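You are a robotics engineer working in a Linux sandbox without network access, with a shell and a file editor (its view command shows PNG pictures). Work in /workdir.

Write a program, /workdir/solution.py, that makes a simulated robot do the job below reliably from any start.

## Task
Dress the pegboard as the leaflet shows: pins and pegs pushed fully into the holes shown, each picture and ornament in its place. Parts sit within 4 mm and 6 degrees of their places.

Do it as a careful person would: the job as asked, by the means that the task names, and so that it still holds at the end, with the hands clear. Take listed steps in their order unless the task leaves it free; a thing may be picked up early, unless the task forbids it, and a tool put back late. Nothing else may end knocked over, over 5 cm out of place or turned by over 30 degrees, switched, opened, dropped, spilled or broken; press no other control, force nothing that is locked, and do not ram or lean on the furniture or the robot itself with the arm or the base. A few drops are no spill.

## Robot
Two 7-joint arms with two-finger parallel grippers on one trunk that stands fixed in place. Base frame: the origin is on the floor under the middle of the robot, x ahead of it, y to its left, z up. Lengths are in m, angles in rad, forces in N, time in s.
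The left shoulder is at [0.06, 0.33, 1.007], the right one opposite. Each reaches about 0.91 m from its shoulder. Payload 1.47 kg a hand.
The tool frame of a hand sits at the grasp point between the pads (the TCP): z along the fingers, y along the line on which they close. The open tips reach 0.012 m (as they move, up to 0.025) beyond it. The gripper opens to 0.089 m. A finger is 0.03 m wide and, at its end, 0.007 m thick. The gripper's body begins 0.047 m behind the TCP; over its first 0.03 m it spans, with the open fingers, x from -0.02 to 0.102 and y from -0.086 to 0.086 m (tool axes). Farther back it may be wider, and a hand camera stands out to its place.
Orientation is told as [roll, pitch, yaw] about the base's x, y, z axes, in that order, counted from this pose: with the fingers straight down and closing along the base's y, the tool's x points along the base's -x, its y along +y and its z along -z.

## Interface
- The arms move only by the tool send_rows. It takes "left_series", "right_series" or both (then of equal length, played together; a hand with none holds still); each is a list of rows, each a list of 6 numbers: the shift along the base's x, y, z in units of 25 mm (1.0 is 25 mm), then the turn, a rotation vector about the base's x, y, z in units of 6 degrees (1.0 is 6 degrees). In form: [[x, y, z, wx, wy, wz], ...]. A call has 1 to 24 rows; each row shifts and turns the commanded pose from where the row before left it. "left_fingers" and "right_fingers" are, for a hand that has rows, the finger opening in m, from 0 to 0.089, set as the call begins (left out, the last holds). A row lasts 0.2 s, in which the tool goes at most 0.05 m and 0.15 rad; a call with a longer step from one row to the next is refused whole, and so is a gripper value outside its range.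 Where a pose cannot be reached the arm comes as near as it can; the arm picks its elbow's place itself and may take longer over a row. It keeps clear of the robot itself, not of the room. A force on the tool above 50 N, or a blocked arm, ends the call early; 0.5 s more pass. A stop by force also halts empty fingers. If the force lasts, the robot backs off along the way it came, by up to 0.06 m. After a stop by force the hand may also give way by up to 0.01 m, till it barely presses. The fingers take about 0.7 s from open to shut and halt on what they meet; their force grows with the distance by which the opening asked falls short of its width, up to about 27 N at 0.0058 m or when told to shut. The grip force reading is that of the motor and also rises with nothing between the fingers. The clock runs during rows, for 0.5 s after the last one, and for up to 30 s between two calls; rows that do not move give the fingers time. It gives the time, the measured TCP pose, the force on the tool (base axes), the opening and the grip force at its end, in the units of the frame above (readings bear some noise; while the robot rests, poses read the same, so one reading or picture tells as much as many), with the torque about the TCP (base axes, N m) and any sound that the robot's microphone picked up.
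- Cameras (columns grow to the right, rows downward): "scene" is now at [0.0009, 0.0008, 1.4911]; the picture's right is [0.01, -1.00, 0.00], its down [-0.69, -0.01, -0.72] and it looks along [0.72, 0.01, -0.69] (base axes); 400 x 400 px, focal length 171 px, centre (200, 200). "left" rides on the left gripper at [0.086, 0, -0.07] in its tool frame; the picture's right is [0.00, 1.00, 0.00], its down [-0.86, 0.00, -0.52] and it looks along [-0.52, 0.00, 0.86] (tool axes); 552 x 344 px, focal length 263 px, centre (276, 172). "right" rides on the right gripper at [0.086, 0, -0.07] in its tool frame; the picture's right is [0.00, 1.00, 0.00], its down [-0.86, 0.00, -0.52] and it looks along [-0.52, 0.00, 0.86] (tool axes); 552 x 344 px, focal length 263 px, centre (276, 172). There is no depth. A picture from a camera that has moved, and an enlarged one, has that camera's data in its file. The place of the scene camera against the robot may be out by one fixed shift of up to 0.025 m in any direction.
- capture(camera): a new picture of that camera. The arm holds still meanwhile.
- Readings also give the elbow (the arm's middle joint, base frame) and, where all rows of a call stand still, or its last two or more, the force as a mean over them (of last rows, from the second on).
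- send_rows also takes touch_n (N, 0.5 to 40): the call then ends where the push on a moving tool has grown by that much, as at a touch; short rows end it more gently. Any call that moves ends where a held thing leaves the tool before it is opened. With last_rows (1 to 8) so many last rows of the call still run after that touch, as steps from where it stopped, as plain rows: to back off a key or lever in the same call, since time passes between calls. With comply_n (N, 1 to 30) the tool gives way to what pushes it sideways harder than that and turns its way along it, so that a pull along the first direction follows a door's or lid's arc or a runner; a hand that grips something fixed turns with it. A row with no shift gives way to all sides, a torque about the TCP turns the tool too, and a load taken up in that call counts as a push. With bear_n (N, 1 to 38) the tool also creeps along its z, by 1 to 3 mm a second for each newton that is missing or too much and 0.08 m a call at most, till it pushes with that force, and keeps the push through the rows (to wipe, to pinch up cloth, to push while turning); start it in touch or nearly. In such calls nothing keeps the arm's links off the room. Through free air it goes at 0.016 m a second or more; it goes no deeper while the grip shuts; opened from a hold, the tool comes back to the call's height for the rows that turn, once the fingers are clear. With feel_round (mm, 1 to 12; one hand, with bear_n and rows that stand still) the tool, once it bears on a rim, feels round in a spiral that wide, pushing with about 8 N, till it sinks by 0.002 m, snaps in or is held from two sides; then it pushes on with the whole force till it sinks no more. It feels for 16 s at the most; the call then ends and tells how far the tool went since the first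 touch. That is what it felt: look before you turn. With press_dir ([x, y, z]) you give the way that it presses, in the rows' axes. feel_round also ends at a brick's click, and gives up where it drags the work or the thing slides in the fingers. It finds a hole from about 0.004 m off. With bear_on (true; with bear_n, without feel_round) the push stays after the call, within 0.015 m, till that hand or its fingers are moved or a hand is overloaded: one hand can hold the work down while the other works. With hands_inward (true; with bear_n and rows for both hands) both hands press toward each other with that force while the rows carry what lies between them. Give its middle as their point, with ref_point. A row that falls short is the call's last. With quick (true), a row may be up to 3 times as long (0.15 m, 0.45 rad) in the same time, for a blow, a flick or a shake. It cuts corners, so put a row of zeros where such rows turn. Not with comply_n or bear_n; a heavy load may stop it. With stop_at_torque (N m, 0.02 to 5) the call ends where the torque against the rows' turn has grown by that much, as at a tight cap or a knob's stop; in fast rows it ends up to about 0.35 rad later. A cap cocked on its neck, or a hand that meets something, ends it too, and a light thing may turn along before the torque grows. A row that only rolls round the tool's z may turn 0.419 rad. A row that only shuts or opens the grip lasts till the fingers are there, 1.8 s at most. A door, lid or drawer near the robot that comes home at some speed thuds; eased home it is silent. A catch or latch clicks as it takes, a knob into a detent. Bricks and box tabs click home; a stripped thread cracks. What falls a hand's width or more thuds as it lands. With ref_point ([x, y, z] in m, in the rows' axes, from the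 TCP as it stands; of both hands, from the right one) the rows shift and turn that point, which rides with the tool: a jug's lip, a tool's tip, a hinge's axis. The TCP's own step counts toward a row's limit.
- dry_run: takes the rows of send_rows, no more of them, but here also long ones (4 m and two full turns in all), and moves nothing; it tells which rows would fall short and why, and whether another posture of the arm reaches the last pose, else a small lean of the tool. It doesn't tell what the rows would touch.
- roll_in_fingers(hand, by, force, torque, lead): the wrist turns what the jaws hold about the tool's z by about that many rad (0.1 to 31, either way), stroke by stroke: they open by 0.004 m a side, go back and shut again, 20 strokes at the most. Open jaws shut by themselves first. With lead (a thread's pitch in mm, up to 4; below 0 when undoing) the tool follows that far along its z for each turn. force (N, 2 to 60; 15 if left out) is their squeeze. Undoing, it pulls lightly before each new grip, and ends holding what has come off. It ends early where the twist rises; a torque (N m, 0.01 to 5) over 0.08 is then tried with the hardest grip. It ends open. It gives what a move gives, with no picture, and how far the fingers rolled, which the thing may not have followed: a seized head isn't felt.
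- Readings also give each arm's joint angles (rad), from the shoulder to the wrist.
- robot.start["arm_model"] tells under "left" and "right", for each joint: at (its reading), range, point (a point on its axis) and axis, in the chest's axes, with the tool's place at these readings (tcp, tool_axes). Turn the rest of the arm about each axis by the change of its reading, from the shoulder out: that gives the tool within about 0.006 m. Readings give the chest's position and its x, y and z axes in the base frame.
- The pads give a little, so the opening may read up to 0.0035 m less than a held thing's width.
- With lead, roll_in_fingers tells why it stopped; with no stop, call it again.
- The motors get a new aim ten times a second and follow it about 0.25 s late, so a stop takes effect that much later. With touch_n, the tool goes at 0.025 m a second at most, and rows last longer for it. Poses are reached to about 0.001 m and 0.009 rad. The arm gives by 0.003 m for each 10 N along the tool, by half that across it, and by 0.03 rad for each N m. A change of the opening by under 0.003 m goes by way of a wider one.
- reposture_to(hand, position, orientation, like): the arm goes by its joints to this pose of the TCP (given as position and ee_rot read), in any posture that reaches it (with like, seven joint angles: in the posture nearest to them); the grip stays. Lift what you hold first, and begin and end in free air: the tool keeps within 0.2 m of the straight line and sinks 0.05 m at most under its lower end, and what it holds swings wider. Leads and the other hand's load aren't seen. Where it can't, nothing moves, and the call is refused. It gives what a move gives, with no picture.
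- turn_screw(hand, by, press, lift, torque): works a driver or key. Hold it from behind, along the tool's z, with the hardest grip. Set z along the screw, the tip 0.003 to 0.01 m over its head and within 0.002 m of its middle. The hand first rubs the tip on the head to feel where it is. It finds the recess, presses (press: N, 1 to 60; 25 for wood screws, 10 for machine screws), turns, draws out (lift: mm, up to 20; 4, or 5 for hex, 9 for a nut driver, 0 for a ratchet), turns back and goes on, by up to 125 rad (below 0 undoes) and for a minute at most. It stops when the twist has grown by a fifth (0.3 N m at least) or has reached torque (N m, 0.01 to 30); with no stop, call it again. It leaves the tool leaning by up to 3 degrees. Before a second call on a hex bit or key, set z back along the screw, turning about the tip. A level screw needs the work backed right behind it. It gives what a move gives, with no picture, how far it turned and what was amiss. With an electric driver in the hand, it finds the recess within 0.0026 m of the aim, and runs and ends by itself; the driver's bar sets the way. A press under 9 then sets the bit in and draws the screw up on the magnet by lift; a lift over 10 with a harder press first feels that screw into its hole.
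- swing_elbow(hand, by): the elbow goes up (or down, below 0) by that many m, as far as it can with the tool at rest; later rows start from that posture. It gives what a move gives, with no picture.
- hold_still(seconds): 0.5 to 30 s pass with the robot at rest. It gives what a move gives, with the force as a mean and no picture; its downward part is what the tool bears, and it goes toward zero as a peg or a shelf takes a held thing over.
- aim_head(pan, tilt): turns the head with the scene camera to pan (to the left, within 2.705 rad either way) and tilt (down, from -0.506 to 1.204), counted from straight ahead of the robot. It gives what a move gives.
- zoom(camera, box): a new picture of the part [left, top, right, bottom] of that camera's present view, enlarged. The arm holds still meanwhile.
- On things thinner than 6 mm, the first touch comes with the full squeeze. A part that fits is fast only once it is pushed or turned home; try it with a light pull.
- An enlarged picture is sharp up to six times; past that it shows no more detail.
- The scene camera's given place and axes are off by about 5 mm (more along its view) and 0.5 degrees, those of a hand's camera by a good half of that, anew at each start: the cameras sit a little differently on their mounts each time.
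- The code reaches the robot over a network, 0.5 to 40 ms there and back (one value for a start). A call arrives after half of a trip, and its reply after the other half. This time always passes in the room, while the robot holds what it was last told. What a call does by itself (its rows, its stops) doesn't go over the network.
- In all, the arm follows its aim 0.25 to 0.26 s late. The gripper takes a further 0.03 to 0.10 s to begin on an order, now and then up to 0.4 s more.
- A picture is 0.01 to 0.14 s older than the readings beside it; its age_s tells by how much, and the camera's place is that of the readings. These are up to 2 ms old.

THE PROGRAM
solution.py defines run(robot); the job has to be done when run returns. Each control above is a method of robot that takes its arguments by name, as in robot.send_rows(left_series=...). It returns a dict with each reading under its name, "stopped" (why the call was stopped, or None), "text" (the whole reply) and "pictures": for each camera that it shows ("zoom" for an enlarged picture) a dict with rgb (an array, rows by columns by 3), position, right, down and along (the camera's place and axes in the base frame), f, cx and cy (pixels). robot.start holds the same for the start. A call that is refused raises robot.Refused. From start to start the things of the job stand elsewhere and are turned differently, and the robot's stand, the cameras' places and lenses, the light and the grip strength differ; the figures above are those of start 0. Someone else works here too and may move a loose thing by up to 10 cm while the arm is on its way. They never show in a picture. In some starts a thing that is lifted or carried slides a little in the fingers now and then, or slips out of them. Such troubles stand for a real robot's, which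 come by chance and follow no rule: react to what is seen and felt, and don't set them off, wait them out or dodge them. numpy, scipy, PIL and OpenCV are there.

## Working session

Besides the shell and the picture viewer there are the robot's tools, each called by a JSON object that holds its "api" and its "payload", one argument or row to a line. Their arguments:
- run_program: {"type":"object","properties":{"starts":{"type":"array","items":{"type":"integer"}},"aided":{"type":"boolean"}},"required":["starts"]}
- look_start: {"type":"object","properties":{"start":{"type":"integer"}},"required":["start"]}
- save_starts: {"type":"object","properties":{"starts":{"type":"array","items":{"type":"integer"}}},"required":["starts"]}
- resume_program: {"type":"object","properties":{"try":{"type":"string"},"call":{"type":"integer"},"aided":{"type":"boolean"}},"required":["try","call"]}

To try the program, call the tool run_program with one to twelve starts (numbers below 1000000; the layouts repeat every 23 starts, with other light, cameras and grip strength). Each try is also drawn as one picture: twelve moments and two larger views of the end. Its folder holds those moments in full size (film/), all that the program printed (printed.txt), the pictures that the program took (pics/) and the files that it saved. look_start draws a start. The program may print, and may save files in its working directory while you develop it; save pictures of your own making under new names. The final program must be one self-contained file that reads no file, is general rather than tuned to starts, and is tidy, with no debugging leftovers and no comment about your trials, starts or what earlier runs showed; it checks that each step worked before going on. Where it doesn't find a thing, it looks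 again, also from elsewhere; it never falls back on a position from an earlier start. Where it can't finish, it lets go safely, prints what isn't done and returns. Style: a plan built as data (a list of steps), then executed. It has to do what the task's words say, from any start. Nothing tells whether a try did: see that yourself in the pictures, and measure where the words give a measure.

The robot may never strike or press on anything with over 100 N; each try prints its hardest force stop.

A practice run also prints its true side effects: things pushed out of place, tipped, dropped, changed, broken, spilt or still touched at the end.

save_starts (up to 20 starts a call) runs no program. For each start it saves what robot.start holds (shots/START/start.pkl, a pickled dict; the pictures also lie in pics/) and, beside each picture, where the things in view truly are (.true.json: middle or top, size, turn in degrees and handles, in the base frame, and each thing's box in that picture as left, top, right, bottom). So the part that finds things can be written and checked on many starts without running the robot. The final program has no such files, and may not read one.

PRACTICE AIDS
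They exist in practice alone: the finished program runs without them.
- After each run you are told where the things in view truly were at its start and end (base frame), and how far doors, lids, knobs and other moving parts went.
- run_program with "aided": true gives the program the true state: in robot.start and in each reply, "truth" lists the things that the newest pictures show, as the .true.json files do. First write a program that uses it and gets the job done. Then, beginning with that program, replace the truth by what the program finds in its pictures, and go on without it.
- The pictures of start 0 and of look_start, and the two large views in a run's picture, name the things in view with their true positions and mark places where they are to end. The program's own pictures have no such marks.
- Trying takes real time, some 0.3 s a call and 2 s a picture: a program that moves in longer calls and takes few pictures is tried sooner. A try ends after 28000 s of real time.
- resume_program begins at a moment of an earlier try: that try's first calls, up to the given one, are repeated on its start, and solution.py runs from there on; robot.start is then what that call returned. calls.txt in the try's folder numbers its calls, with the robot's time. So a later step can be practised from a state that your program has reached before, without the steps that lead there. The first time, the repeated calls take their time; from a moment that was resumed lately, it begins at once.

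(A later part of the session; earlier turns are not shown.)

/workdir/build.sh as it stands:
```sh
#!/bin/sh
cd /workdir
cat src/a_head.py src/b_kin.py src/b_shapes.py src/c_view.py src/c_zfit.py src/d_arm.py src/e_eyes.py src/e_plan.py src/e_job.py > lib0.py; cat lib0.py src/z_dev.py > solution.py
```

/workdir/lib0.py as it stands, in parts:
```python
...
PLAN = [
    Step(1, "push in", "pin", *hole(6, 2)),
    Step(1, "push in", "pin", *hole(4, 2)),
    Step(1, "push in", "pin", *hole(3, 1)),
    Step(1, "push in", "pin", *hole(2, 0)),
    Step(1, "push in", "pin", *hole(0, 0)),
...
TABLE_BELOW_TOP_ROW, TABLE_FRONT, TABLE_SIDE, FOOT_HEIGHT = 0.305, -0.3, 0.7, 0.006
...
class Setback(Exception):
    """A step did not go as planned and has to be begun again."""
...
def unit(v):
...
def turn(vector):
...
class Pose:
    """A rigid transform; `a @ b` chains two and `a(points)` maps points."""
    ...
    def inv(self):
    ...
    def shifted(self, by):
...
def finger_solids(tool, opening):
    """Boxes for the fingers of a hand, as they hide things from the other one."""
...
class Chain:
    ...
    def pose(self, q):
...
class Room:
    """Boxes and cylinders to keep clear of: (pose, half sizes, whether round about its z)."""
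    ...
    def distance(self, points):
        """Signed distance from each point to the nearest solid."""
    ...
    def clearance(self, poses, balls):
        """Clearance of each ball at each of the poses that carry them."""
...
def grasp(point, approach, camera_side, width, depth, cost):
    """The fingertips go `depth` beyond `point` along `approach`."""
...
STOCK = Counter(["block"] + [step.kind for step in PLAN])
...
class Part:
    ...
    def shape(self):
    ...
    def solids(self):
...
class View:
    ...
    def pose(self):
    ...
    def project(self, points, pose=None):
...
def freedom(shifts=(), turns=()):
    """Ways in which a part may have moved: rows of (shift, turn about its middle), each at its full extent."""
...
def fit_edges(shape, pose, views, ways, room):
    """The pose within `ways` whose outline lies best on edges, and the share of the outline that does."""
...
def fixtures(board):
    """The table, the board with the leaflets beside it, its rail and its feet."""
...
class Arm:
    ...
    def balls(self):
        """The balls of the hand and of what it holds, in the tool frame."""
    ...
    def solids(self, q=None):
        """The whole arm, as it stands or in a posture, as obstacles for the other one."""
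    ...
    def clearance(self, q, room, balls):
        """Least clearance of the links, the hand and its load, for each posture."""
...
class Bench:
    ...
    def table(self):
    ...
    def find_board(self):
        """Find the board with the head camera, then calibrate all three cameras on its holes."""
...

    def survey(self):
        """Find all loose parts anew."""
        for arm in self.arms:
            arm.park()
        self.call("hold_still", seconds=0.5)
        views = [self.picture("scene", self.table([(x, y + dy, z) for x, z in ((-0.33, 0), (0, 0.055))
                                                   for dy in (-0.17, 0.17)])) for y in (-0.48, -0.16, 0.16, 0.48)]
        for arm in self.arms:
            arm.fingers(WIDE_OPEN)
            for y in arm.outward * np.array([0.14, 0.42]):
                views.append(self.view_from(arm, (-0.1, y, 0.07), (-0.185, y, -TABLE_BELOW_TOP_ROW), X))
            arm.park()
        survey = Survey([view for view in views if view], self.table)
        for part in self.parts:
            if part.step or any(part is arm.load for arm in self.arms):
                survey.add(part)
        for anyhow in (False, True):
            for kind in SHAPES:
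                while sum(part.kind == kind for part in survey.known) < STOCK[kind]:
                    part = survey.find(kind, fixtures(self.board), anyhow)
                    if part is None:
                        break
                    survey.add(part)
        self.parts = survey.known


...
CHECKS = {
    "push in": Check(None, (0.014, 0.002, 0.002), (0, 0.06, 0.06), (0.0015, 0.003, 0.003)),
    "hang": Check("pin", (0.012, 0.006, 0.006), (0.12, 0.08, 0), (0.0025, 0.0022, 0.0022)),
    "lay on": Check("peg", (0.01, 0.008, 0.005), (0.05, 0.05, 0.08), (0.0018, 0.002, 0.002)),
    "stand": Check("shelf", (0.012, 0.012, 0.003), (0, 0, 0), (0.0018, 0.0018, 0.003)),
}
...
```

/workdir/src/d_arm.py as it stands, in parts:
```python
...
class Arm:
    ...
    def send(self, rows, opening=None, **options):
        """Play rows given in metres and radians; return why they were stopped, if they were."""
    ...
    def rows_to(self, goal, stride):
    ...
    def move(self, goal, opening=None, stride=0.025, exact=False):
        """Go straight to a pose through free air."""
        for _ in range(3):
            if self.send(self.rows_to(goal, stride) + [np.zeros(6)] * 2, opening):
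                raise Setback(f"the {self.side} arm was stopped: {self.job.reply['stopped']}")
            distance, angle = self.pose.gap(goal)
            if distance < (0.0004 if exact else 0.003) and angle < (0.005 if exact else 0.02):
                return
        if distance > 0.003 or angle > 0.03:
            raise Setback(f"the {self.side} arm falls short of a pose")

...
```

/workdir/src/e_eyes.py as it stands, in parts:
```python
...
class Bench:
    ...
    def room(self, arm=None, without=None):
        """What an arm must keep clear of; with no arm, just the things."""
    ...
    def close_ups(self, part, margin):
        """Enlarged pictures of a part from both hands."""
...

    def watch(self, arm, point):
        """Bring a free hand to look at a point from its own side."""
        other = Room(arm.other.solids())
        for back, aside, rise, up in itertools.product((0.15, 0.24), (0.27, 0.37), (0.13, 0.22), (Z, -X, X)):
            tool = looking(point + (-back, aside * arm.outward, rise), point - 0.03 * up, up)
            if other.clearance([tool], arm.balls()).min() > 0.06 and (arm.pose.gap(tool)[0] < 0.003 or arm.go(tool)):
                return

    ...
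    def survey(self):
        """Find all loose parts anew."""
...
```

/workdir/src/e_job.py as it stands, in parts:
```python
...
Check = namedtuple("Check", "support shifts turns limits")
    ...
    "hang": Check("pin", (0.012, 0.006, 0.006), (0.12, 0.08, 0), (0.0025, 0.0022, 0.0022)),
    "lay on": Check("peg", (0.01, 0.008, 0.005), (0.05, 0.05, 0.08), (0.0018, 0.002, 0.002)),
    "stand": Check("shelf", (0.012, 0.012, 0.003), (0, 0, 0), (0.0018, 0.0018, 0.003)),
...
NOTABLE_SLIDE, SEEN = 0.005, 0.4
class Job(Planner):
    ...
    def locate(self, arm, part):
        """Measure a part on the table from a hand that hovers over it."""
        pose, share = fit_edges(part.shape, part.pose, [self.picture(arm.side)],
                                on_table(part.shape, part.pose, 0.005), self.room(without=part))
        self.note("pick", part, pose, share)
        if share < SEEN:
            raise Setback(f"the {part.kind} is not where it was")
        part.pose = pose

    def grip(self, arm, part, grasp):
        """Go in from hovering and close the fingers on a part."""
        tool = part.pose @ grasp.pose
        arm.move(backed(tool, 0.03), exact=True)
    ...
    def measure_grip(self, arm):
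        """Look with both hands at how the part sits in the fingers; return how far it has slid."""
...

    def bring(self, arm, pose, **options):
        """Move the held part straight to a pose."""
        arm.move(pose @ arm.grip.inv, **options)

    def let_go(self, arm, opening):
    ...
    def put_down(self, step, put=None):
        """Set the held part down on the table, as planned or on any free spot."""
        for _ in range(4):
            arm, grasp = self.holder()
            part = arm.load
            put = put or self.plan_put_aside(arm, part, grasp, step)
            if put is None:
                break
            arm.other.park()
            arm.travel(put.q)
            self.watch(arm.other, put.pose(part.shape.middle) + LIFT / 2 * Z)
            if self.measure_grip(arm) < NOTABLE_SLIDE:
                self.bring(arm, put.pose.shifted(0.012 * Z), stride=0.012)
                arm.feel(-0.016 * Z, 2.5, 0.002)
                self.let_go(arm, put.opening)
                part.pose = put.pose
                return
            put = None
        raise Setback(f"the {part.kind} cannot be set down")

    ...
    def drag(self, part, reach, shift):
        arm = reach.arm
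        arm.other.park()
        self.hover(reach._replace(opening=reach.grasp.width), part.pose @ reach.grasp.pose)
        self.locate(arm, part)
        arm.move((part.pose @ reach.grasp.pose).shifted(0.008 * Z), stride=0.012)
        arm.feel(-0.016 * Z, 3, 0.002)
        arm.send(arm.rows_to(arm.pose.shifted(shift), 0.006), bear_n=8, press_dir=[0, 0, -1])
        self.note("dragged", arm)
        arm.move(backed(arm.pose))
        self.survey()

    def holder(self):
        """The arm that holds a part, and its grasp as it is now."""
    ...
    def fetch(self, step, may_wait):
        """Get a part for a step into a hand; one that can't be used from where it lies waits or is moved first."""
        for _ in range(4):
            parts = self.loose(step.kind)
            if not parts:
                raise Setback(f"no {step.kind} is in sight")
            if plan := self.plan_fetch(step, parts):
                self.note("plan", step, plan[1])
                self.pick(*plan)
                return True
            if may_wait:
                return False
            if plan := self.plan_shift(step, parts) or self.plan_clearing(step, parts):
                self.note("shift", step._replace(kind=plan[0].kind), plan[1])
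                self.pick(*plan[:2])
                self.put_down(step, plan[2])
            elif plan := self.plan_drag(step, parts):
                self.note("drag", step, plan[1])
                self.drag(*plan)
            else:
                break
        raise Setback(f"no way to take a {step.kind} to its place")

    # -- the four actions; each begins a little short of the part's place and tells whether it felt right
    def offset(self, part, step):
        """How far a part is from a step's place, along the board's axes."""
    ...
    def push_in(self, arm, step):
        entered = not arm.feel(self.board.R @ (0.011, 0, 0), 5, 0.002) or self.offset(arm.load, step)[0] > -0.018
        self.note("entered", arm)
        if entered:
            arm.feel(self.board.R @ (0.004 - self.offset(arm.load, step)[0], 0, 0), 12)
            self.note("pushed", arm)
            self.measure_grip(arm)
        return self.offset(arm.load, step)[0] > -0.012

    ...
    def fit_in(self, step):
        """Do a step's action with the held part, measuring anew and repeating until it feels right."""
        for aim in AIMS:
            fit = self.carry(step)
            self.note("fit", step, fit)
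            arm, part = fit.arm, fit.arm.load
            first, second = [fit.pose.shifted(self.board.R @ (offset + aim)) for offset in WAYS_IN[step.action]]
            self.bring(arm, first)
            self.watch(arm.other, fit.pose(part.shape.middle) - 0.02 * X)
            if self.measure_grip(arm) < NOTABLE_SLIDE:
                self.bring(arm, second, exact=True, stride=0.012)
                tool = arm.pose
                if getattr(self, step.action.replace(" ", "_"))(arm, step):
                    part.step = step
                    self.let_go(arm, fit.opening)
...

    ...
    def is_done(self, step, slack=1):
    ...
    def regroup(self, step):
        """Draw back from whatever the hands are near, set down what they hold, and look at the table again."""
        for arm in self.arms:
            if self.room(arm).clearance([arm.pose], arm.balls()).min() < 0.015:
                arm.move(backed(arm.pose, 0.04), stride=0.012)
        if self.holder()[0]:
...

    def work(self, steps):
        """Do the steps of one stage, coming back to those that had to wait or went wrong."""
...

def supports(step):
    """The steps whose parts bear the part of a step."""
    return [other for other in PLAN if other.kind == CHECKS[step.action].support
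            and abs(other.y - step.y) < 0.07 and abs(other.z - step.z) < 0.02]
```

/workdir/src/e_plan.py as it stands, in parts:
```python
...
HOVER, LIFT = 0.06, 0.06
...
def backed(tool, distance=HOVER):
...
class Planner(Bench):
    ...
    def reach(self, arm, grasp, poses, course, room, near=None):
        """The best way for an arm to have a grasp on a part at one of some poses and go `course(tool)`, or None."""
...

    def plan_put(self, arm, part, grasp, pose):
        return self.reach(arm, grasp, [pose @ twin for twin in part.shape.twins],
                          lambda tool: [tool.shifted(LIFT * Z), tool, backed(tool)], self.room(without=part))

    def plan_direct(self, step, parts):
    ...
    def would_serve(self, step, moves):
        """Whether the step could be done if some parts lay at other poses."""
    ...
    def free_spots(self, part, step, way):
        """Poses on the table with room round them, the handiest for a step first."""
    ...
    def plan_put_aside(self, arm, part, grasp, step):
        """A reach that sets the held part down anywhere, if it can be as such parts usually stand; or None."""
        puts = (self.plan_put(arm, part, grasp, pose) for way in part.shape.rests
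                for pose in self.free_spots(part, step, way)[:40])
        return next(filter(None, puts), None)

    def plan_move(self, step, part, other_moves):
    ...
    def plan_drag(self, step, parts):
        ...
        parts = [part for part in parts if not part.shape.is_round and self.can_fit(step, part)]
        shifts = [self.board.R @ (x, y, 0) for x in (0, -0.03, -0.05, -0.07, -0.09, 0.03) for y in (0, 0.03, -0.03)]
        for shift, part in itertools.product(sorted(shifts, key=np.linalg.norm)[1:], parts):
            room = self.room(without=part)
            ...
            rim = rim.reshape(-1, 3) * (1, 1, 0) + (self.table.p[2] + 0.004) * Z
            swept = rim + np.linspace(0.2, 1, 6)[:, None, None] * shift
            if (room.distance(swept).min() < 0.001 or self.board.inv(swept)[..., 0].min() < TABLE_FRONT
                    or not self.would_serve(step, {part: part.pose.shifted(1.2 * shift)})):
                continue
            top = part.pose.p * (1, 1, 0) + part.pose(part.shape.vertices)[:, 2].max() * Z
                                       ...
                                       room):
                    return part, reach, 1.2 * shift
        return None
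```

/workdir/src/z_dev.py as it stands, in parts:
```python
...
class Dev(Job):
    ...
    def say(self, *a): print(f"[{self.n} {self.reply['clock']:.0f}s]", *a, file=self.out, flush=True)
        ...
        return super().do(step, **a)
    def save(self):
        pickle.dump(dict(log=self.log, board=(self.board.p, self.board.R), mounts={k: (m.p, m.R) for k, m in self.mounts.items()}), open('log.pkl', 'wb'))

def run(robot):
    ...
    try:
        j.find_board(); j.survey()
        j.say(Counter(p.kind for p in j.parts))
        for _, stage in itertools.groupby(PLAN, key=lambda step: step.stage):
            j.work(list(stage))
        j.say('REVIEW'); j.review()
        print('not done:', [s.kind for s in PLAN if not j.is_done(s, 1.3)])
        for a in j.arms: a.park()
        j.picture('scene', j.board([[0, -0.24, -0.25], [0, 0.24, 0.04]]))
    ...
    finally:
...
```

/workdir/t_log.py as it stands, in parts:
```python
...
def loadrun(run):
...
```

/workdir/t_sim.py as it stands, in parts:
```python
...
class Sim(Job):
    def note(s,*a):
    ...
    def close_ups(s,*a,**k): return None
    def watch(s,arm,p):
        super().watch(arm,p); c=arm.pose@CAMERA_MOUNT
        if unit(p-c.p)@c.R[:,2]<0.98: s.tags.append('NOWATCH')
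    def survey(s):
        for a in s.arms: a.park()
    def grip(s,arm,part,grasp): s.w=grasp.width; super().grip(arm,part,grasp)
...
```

View /workdir/v/a.png

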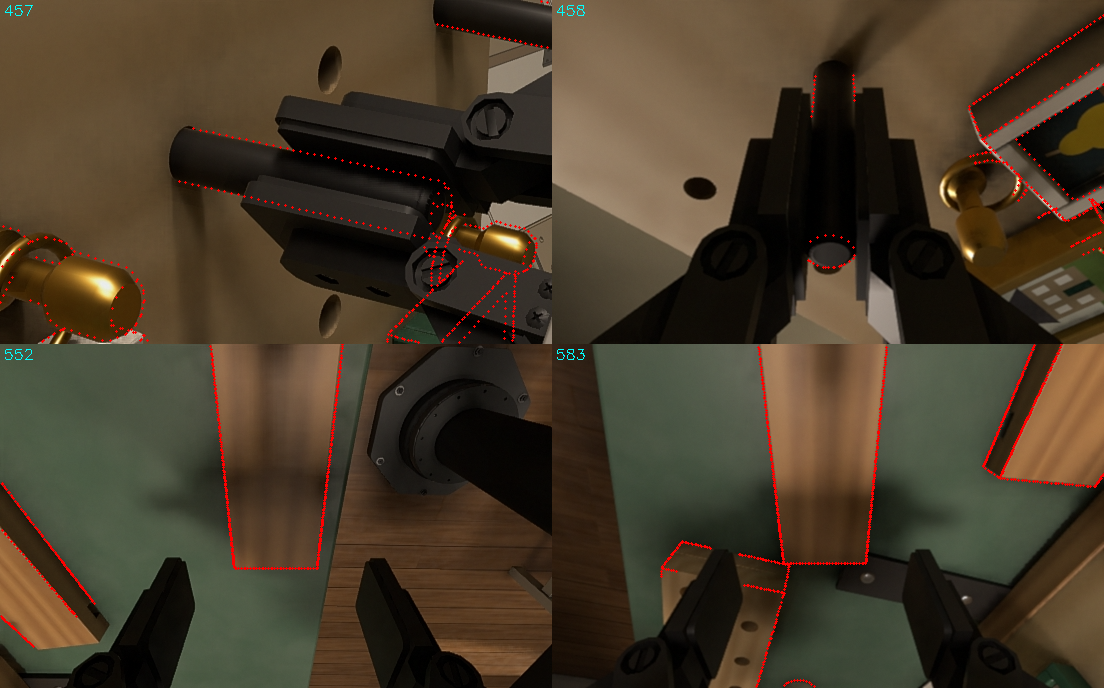

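```bash
cd /workdir && python - <<'E'
from t_log import *
V,b=loadrun('020_start1')
for v in V:
    if v.n in (552,583,632,663,726):
        print(v.n,[(np.round(t['centre'],4),t['yaw']) for t in v.truth if 'oak' in t['name']], v.carrier.p.round(3))
E
sed -n 632,636p runs/020_start1/calls.txt; python t_log.py 020_start1 2 1 909 910 625 626
```

```text
552 [(array([ 0.552, -0.158,  0.749]), -88.0), (array([ 0.739, -0.064,  0.749]), -79.0)] [ 0.551 -0.106  0.825]
583 [(array([ 0.627, -0.159,  0.749]), -74.0), (array([ 0.739, -0.064,  0.749]), -79.0)] [ 0.641 -0.209  0.825]
632 [(array([ 0.777, -0.202,  0.982]), -90.0), (array([ 0.739, -0.064,  0.749]), -79.0)] [ 0.71  -0.064  0.833]
663 [(array([ 0.777, -0.202,  0.982]), -90.0), (array([ 0.708, -0.036,  0.749]), -79.0)] [ 0.698 -0.037  0.838]
726 [(array([ 0.777, -0.201,  0.982]), -90.0), (array([ 0.71 , -0.008,  0.749]), -78.0)] [0.7   0.043 0.825]
632 952.9 s capture
633 955.1 s send_rows
634 957.2 s send_rows
635 959.5 s send_rows
636 961.1 s send_rows
```

View /workdir/v/a.png

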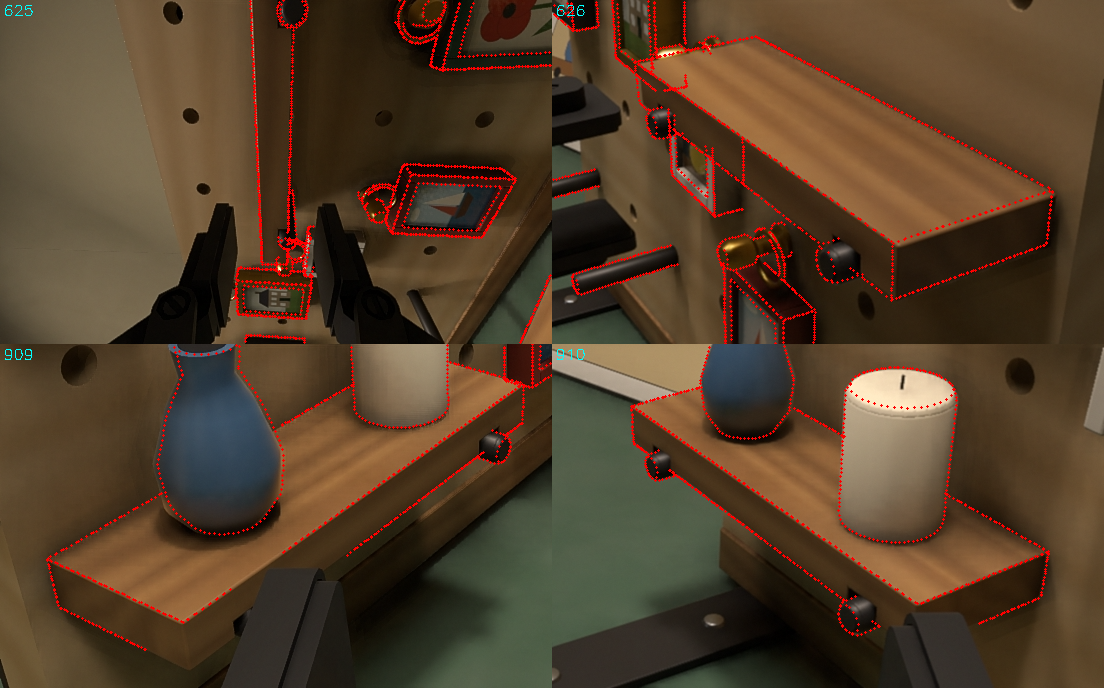

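```bash
cd /workdir && cat t_truth.py | head -50; cat > t_chk.py <<'E'
"""Offline: narrow/wide fits on logged view pairs, with right and wrong priors."""
from t_log import *
import lib0
NAMES = {'peg': 'shelf peg', 'shelf': 'oak shelf', 'pin': 'picture pin', 'jar': 'urn'}
def pairs(run):
    V,b=loadrun(run); byn={v.n:v for v in V}; out=[]
    for line in open(f'runs/{run}/notes.txt'):
        w=line.split()
        if len(w)>3 and w[2] in('placed','grip') and line[0]=='[':
            n=int(w[0][1:])
            if n in byn and n-1 in byn: out.append((w[2],w[3],byn[n-1],byn[n]))
    return out,b
def centre_part(a,c,kind=None):
    best=None
    for p in c.parts:
        if kind and p.kind!=kind: continue
        d=sum(np.linalg.norm(v.project(p.middle)-v.size/2) for v in (a,c))
        if best is None or d<best[0]: best=(d,p)
    return best[1]
def screens(a,c,b,part):
    return Room(fixtures(b)+[s for o in c.parts if o is not part for s in o.solids()]+[s for v in (a,c) for s in finger_solids(v.carrier,v.opening)])
def truth_of(c,part):
    T=[t for t in c.truth if NAMES.get(part.kind,part.kind) in t['name']]
    return min((np.array(t['centre']) for t in T),key=lambda t:np.linalg.norm(t-part.middle)) if T else None
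if __name__=='__main__':
  np.set_printoptions(precision=1,suppress=True)
  for run in sys.argv[1:]:
    P,b=pairs(run)
    for what,kind,a,c in P:
        if what!='placed': continue
        part=centre_part(a,c,kind); t=truth_of(c,part)
        if t is None: continue
        step=next(s for s in PLAN if s.kind==kind); ch=CHECKS[step.action]; axes=b.R.T
        ways=freedom(np.diag(ch.shifts)@axes,np.diag(ch.turns)@axes); ways=ways[ways.any(1)]; room=screens(a,c,b,part)
        good=part.pose.shifted(t-part.middle); res=[]
        pw,sw=fit_edges(part.shape,good,[a,c],ways,room)
        nar=freedom(0.001*axes,0.02*axes)
        pn,sn=fit_edges(part.shape,good,[a,c],nar,room)
        for off in (0.004*X,0.004*Y,-0.004*Y,0.04*Z):
            p2,s2=fit_edges(part.shape,good.shifted(off),[a,c],nar,room); res.append(round(s2,2))
        print(c.n,kind,'wide',(pw(part.shape.middle)-t)*1000,round(sw,2),'narrow',(pn(part.shape.middle)-t)*1000,round(sn,2),'wrong',*res)
E
OMP_NUM_THREADS=1 python t_chk.py 020_start1 | sed 's/  */ /g; s/\[ /[/g; s/ \]/]/g'
```

```text
from t_cal import *
KIND={'shelf peg':'peg','oak shelf':'shelf','picture pin':'pin','fern':'fern','house':'house','pear':'pear','boat':'boat','poppy':'poppy','vase':'vase','candle':'candle','cactus':'cactus','urn':'jar','peg block':'block'}
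def true_parts(T):
    out=[]
    for t in T:
        k=next((v for n,v in KIND.items() if n in t['name']),None)
        if not k: continue
        c=np.array(t['centre']); yaw=np.radians(t['yaw']); sh=SHAPES[k]
        if k in('shelf','block'): P=Pose(c,about(2,yaw+np.pi/2))
        elif not sh.is_round: R=about(2,yaw+np.pi/2)@about(1,np.pi/2); P=Pose(c-0.014*R[:,2],R)
        elif t['tilt']<10: P=Pose((c[0],c[1],t['foot_top_z'][0]))
        else: R=about(2,yaw)@about(0,np.radians(t['tilt'])); P=Pose(c-0.0265*R[:,2],R)
        out.append(Part(k,P))
    return out
85 pin wide [0.6 -0.5 0.3] 0.9 narrow [0.6 -0.7 0.1] 0.84 wrong 0.55 0.48 0.61 0.02
117 pin wide [0.3 0.5 -0.5] 0.84 narrow [0.3 0.5 -0.6] 0.82 wrong 0.36 0.44 0.16 0.01
150 pin wide [0.1 0.3 -0.7] 0.83 narrow [0.1 0.2 -0.8] 0.82 wrong 0.38 0.44 0.18 0.01
183 pin wide [0.1 0. -0.8] 0.86 narrow [0.1 -0.1 -0.9] 0.84 wrong 0.42 0.47 0.19 0.01
218 pin wide [0.3 0.5 0.3] 0.87 narrow [0.3 0.5 0.1] 0.8 wrong 0.39 0.43 0.18 0.01
248 pear wide [-0.3 0.2 -0.7] 0.64 narrow [-0. 0.5 0.1] 0.54 wrong 0.39 0.4 0.39 0.13
276 house wide [1.2 0.4 -0.6] 0.68 narrow [0.6 0.2 -0.2] 0.61 wrong 0.43 0.33 0.43 0.22
306 fern wide [-0.2 0.2 -0.7] 0.65 narrow [-0.2 0.2 -0.1] 0.62 wrong 0.49 0.42 0.38 0.29
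340 boat wide [0.1 0.8 0.] 0.66 narrow [-0. 0.6 0.2] 0.63 wrong 0.5 0.5 0.41 0.26
396 poppy wide [1.6 -0.5 -0.4] 0.64 narrow [0.6 0.1 -0.] 0.52 wrong 0.33 0.36 0.34 0.23
429 peg wide [5.7 0.2 0.6] 0.72 narrow [-0.1 0.1 0.3] 0.65 wrong 0.68 0.46 0.61 0.16
464 peg wide [0.4 -0.8 -0.7] 0.75 narrow [0.3 -0.7 -0.7] 0.72 wrong 0.59 0.31 0.29 0.09
500 peg wide [0.4 0.2 -0.4] 0.78 narrow [0.2 0.2 -0.5] 0.71 wrong 0.69 0.41 0.15 0.13
535 peg wide [0.5 -0.3 -1.] 0.76 narrow [0.1 -0. -0.9] 0.66 wrong 0.62 0.39 0.14 0.07
547 peg wide [-0. -0.4 -0.1] 0.78 narrow [-0. -0.3 -0.1] 0.75 wrong 0.65 0.4 0.61 0.12
626 shelf wide [0.2 1.1 -0.7] 0.67 narrow [-0.1 0.5 -0.4] 0.65 wrong 0.45 0.55 0.51 0.06
719 shelf wide [-1.8 -1. 0.3] 0.69 narrow [-0.4 0.4 -0.5] 0.65 wrong 0.47 0.53 0.49 0.05
768 shelf wide [-1.5 1.5 0.4] 0.6 narrow [-0.2 -0.2 -0.5] 0.63 wrong 0.46 0.49 0.51 0.06
797 vase wide [-0.6 -0.4 0.2] 0.68 narrow [-0.4 -0.3 0.1] 0.68 wrong 0.39 0.29 0.31 0.11
828 candle wide [-0. 0.2 -0.] 0.67 narrow [-0. 0.2 0.] 0.67 wrong 0.21 0.46 0.39 0.21
858 cactus wide [0.1 0.5 1.3] 0.55 narrow [0.2 0.4 0.1] 0.58 wrong 0.27 0.37 0.27 0.18
888 jar wide [0.3 -0.6 -1.7] 0.66 narrow [0.1 -0.5 -1.2] 0.63 wrong 0.2 0.23 0.24 0.28
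894 house wide [0.8 0.3 -0.] 0.62 narrow [0.6 0.3 0.] 0.61 wrong 0.37 0.41 0.4 0.28
896 fern wide [0.2 0.5 -0.4] 0.62 narrow [0.1 0.4 -0.3] 0.62 wrong 0.56 0.38 0.32 0.27
898 pear wide [0.5 0.3 0.1] 0.61 narrow [0.2 0.3 -0.3] 0.59 wrong 0.54 0.39 0.33 0.24
900 peg wide [0.3 0.4 -0.1] 0.79 narrow [0.3 0.3 -0.5] 0.77 wrong 0.39 0.56 0.33 0.1
902 peg wide [0.4 0.1 -0.2] 0.82 narrow [0. -0.2 -0.3] 0.78 wrong 0.49 0.33 0.73 0.19
904 pin wide [0.5 0. -0.6] 0.84 narrow [0.4 0. -0.6] 0.84 wrong 0.34 0.28 0.28 0.0
906 pin wide [0.2 0.9 0.1] 0.81 narrow [0.2 0.9 0.1] 0.81 wrong 0.61 0.56 0.27 0.0
908 pin wide [0.5 0.5 -0.7] 0.83 narrow [0.5 0.5 -0.7] 0.83 wrong 0.4 0.47 0.32 0.02
910 shelf wide [-0.1 -0.2 -0.9] 0.69 narrow [-0.2 -0.2 -0.8] 0.69 wrong 0.26 0.48 0.49 0.14
912 vase wide [0.2 0.4 -0.2] 0.76 narrow [0.2 0.4 -0.2] 0.77 wrong 0.22 0.23 0.35 0.11
914 candle wide [-0.2 0. -0.6] 0.66 narrow [-0.1 0. -0.4] 0.66 wrong 0.21 0.23 0.22 0.1
920 boat wide [-0.5 1.7 -0.6] 0.6 narrow [-0.5 0.9 -0.5] 0.51 wrong 0.44 0.39 0.38 0.27
922 poppy wide [0.5 0.6 0.1] 0.54 narrow [0.5 0.5 0.2] 0.54 wrong 0.3 0.36 0.39 0.17
924 peg wide [-0.2 0.4 -0.] 0.75 narrow [-0.2 0.6 -0.1] 0.76 wrong 0.49 0.53 0.38 0.15
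926 peg wide [-0.1 -0.5 0.2] 0.7 narrow [-0. -0.4 -0.2] 0.68 wrong 0.43 0.34 0.43 0.55
928 pin wide [-0.4 0.9 -0.3] 0.73 narrow [-0.4 1. -0.3] 0.71 wrong 0.37 0.56 0.23 0.11
930 pin wide [-0.3 0.6 0.5] 0.74 narrow [-0. 0.8 0.5] 0.67 wrong 0.33 0.53 0.39 0.11
932 shelf wide [-0.5 0.9 -0.3] 0.52 narrow [-0.3 -0.3 -0.] 0.52 wrong 0.42 0.43 0.48 0.12
934 cactus wide [-0.2 1.3 0.3] 0.55 narrow [-0.1 0.9 0.2] 0.52 wrong 0.31 0.43 0.33 0.1
936 jar wide [-0.5 0.2 -1.3] 0.56 narrow [-0.5 0.2 -1.] 0.55 wrong 0.18 0.15 0.31 0.31
```

```bash
cd /workdir && python - <<'E'
import re
def sub(path, old, new):
    s=open(path).read(); assert s.count(old)==1,(path,old,s.count(old)); open(path,'w').write(s.replace(old,new))
sub('src/d_arm.py','''            if self.send(self.rows_to(goal, stride) + [np.zeros(6)] * 2, opening):
                raise Setback(f"the {self.side} arm was stopped: {self.job.reply['stopped']}")
''','''            stopped = self.send(self.rows_to(goal, stride) + [np.zeros(6)] * 2, opening)
            if stopped and "left the tool" not in stopped:
                raise Setback(f"the {self.side} arm was stopped: {stopped}")
''')
sub('src/e_plan.py','''    def plan_put(self, arm, part, grasp, pose):
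        return self.reach(arm, grasp, [pose @ twin for twin in part.shape.twins],
                          lambda tool: [tool.shifted(LIFT * Z), tool, backed(tool)], self.room(without=part))
''','''    def plan_put(self, arm, part, grasp, pose, tilt=0, rise=0):
        """A reach that lets go of a part at a resting pose, or tilted towards the fingers' tips and above it."""
        poses = [pose @ twin @ Pose(R=turn(tilt * grasp.pose.R[:, 1])) for twin in part.shape.twins]
        level = pose(part.shape.vertices)[:, 2].min() + rise
        poses = [tilted.shifted((level - tilted(part.shape.vertices)[:, 2].min()) * Z) for tilted in poses]
        return self.reach(arm, grasp, poses, lambda tool: [tool.shifted(LIFT * Z), tool, backed(tool)],
                          self.room(without=part))
''')
sub('src/e_plan.py','''        puts = (self.plan_put(arm, part, grasp, pose) for way in part.shape.rests
                for pose in self.free_spots(part, step, way)[:40])
        return next(filter(None, puts), None)
''','''        tilts = [0.12] if part.shape.is_round else [0.2, 0.4, 0.7, 1.0]
        manners = [(0, 0), (0, 0.005)] + [(side * tilt, 0.003) for tilt in tilts for side in (1, -1)]
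        options = [(way, manner) for way in part.shape.rests for manner in manners] + [(part.shape.rests[-1], (0, 0.02))]
        spots = {way: self.free_spots(part, step, way)[:60:2] for way in part.shape.rests}
        puts = (self.plan_put(arm, part, grasp, pose, *manner) for way, manner in options for pose in spots[way])
        return next(filter(None, puts), None)
''')
sub('src/e_plan.py','''            swept = rim + np.linspace(0.2, 1, 6)[:, None, None] * shift
            if (room.distance(swept).min() < 0.001 or self.board.inv(swept)[..., 0].min() < TABLE_FRONT
                    or not self.would_serve(step, {part: part.pose.shifted(1.2 * shift)})):
''','''            swept = rim + np.linspace(0.2, 1, 6)[:, None, None] * shift
            if (room.distance(swept).min() < 0.001 or self.board.inv(swept)[..., 0].min() < TABLE_FRONT
                    or not self.would_serve(step, {part: part.pose.shifted(shift)})):
''')
sub('src/e_plan.py','return part, reach, 1.2 * shift','return part, reach, shift + 0.009 * unit(shift)')
sub('src/e_plan.py','for x in (0, -0.03, -0.05, -0.07, -0.09, 0.03) for y in (0, 0.03, -0.03)]','for x in (0, -0.03, -0.05, -0.07, -0.09, 0.03)\n                  for y in (0, 0.03, -0.03, 0.06, -0.06)]')
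sub('src/e_job.py','''                self.let_go(arm, put.opening)
                part.pose = put.pose
                return
''','''                return self.let_go(arm, put.opening)
''')
sub('src/e_job.py','''        arm.move(backed(arm.pose))
        self.survey()
''','''        arm.move(backed(arm.pose))
''')
sub('src/e_job.py','''                self.drag(*plan)
            else:
                break
''','''                self.drag(*plan)
            else:
                break
            self.survey()
''')
sub('src/e_job.py','''            self.note("pushed", arm)
            self.measure_grip(arm)
''','''            self.note("pushed", arm)
''')
sub('src/e_job.py','''    def bring(self, arm, pose, **options):''','''    def grip_held(self, arm):
        """Whether the part still shows in the fingers as it was last measured."""
        part, ways = arm.load, freedom(0.002 * np.eye(3), 0.04 * np.eye(3))
        share = fit_edges(part.shape, part.pose, self.close_ups(part, 0.015), ways, self.screens(part))[1]
        self.note("held", share / 10)
        return share > SEEN

    def bring(self, arm, pose, **options):''')
sub('src/e_job.py','''(arm, step):
                    part.step = step''','''(arm, step) and self.grip_held(arm):
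                    part.step = step''')
sub('src/e_job.py','"lay on": Check("peg", (0.01, 0.008, 0.005), (0.05, 0.05, 0.08), (0.0018, 0.002, 0.002)),','"lay on": Check("peg", (0.01, 0.008, 0.002), (0.02, 0.03, 0.06), (0.002, 0.0024, 0.002)),')
sub('src/e_job.py','''        part.pose = pose

    def part_at''','''        part.pose = pose
        if part.step.action != "stand":
            part.pose = pose.shifted(-max(self.offset(part, part.step)[0], 0) * axes[0])

    def part_at''')
sub('src/e_eyes.py','''    def watch(self, arm, point):
        """Bring a free hand to look at a point from its own side."""
        other = Room(arm.other.solids())
        for back, aside, rise, up in itertools.product((0.15, 0.24), (0.27, 0.37), (0.13, 0.22), (Z, -X, X)):
''','''    def watch(self, arm, point, rises=(0.13, 0.22)):
        """Bring a free hand to look at a point from its own side."""
        other = Room(arm.other.solids())
        for back, aside, rise, up in itertools.product((0.15, 0.24), (0.27, 0.37), rises, (Z, -X, X)):
''')
sub('src/e_job.py','''            for arm in self.arms:
                self.watch(arm, self.board((-0.12, 0.11 * side, -0.14)))
''','''            for arm in self.arms:
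                self.watch(arm, self.board((-0.12, 0.11 * side, -0.14)), (0.05, 0.13) if arm.outward == side else (0.22, 0.13))
''')
E
./build.sh; cat t_plan.py; (OMP_NUM_THREADS=1 timeout 300 python t_sim.py 1 &  OMP_NUM_THREADS=1 timeout 300 python t_sim.py 9; wait)
```

```text
from t_truth import *
import types
def offline(s):
    st=pickle.load(open(f'shots/{s}/start.pkl','rb')); j=Job(types.SimpleNamespace(start=st))
    V,b,T=load(s); j.board=b; j.parts=true_parts(T)
    cache=f'v/parts{s}.pkl'
    if not os.path.exists(cache):
        import t_sur
        views,b,TP=t_sur.views_of(s); S=Survey(views,j.table)
        for kind in SHAPES:
            for n in range(STOCK[kind]):
                p=S.find(kind,fixtures(b),False)
                if p: S.add(p)
        pickle.dump([(p.kind,p.pose.p,p.pose.R) for p in S.known],open(cache,'wb'))
    j.parts=[Part(k,Pose(p,R)) for k,p,R in pickle.load(open(cache,'rb'))]
    return j
if __name__=='__main__':
  for s in map(int,sys.argv[1:]):
    j=offline(s); line=[]; t0=time.time()
    todo=list(PLAN); deferred=set()
    while todo:
        step=todo.pop(0); tag=''; t1=time.time()
        for _ in range(2):
            parts=j.loose(step.kind); plan=j.plan_fetch(step,parts)
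            if plan: break
            if step not in deferred and any(t.stage==step.stage and t not in deferred for t in todo): plan='defer'; break
            if sh:=j.plan_shift(step,parts): sh[0].pose=sh[2].pose; tag+='SHIFT+'
            elif sh:=j.plan_drag(step,parts): sh[0].pose=sh[0].pose.shifted(sh[2]); tag+=f'DRAG{(sh[2]*1000).round()}+'
            else: break
        if plan=='defer':
            deferred.add(step); todo.insert(sum(t.stage==step.stage for t in todo),step); continue
        if plan is None:
            line.append(step.kind.upper()+'!'); part=next(iter(parts),None)
            if part is None: continue
        else:
            part,p=plan; f=j.plan_fit(p.arm,part,p.grasp,step)
            if not f: tag+='HAND+'
            if len(p.way)>1: tag+='OUT+'
            c=p.grasp.cost+p.cost+(f.cost if f else 0)
            if tag or c>3.5: line.append(f'{tag}{step.kind}:{p.arm.side[0]}{c:.1f}({time.time()-t1:.0f}s)')
        part.step=step; part.pose=j.place_of(step)
    print(s,f'{time.time()-t0:.0f}s',*line,flush=True)Traceback (most recent call last):
  File "/workdir/t_sim.py", line 67, in <module>
    j.review()
    ~~~~~~~~^^
  File "/workdir/lib0.py", line 1861, in review
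    self.watch(arm, self.board((-0.12, 0.11 * side, -0.14)), (0.05, 0.13) if arm.outward == side else (0.22, 0.13))
    ~~~~~~~~~~^^^^^^^^^^^^^^^^^^^^^^^^^^^^^^^^^^^^^^^^^^^^^^^^^^^^^^^^^^^^^^^^^^^^^^^^^^^^^^^^^^^^^^^^^^^^^^^^^^^^^
TypeError: Sim.watch() takes 3 positional arguments but 4 were given
Traceback (most recent call last):
  File "/workdir/t_sim.py", line 67, in <module>
    j.review()
    ~~~~~~~~^^
  File "/workdir/lib0.py", line 1861, in review
    self.watch(arm, self.board((-0.12, 0.11 * side, -0.14)), (0.05, 0.13) if arm.outward == side else (0.22, 0.13))
    ~~~~~~~~~~^^^^^^^^^^^^^^^^^^^^^^^^^^^^^^^^^^^^^^^^^^^^^^^^^^^^^^^^^^^^^^^^^^^^^^^^^^^^^^^^^^^^^^^^^^^^^^^^^^^^^
TypeError: Sim.watch() takes 3 positional arguments but 4 were given
```

```bash
cd /workdir && python - <<'E'
def sub(path, old, new):
    s=open(path).read(); assert s.count(old)==1,(path,old,s.count(old)); open(path,'w').write(s.replace(old,new))
sub('t_sim.py','''    def watch(s,arm,p):
        super().watch(arm,p);''','''    def watch(s,arm,p,*a):
        super().watch(arm,p,*a);''')
sub('src/e_job.py','''        for arm in self.arms:
            if self.room(arm).clearance([arm.pose], arm.balls()).min() < 0.015:
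                arm.move(backed(arm.pose, 0.04), stride=0.012)
        if self.holder()[0]:
            self.put_down(step)
        self.survey()
''','''        for attempt in range(4):
            try:
                for arm in self.arms:
                    if self.room(arm).clearance([arm.pose], arm.balls()).min() < 0.015 * (1 + attempt):
                        arm.move(backed(arm.pose, 0.04), stride=0.012)
                if self.holder()[0]:
                    self.put_down(step)
                return self.survey()
            except Setback as setback:
                self.note("SETBACK", setback)
        raise Setback("the hands cannot get clear")
''')
sub('src/e_job.py','''

def supports(step):''','''
    def undone(self):
        return [step for step in PLAN if not self.is_done(step, 1.3)]

    def dress(self):
        """Do the plan stage by stage, look it over, and do again what is amiss."""
        self.find_board()
        for _ in range(3):
            self.survey()
            for _, stage in itertools.groupby(PLAN, key=lambda step: step.stage):
                self.work(list(stage))
            self.review()
            if not self.undone():
                break


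def supports(step):''')
sub('src/z_dev.py','''        j.find_board(); j.survey()
        j.say(Counter(p.kind for p in j.parts))
        for _, stage in itertools.groupby(PLAN, key=lambda step: step.stage):
            j.work(list(stage))
        j.say('REVIEW'); j.review()
        print('not done:', [s.kind for s in PLAN if not j.is_done(s, 1.3)])
''','''        j.dress()
        print('not done:', [s.kind for s in j.undone()])
''')
sub('src/z_dev.py','''    def save(self):''','''    def survey(self):
        super().survey(); self.say('SURVEY missing', dict(STOCK - Counter(p.kind for p in self.parts)))
    def review(self):
        self.say('REVIEW'); super().review()
    def save(self):''')
E
./build.sh; (OMP_NUM_THREADS=1 timeout 300 python t_sim.py 1 &  OMP_NUM_THREADS=1 timeout 300 python t_sim.py 9; wait)
```

```text
9 35s {'reposture_to': 164, 'send_rows': 275} 235 0.1 MEET:shelf DRAG:shelf MEET:shelf SHIFT:candle
1 49s {'reposture_to': 167, 'send_rows': 296} 215 0.4 SHIFT:poppy SHIFT:poppy SHIFT:poppy SHIFT:poppy [poppy: no way to take a poppy to its place] MEET:shelf DRAG:shelf MEET:shelf
```

```bash
cd /workdir && python - <<'E'
def sub(path, old, new):
    s=open(path).read(); assert s.count(old)==1,(path,old,s.count(old)); open(path,'w').write(s.replace(old,new))
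sub('t_sim.py','''    def survey(s):
''','''    def put_down(s,step,put=None):
        part=s.holder()[0].load; super().put_down(step,put)
        part.pose=part.pose.shifted((s.table.p[2]-part.pose(part.shape.vertices)[:,2].min())*Z)
    def survey(s):
''')
E
(OMP_NUM_THREADS=1 timeout 900 python t_sim.py 1 > v/q1.txt 2>&1 &) ; echo
```

```text
(no output)
```

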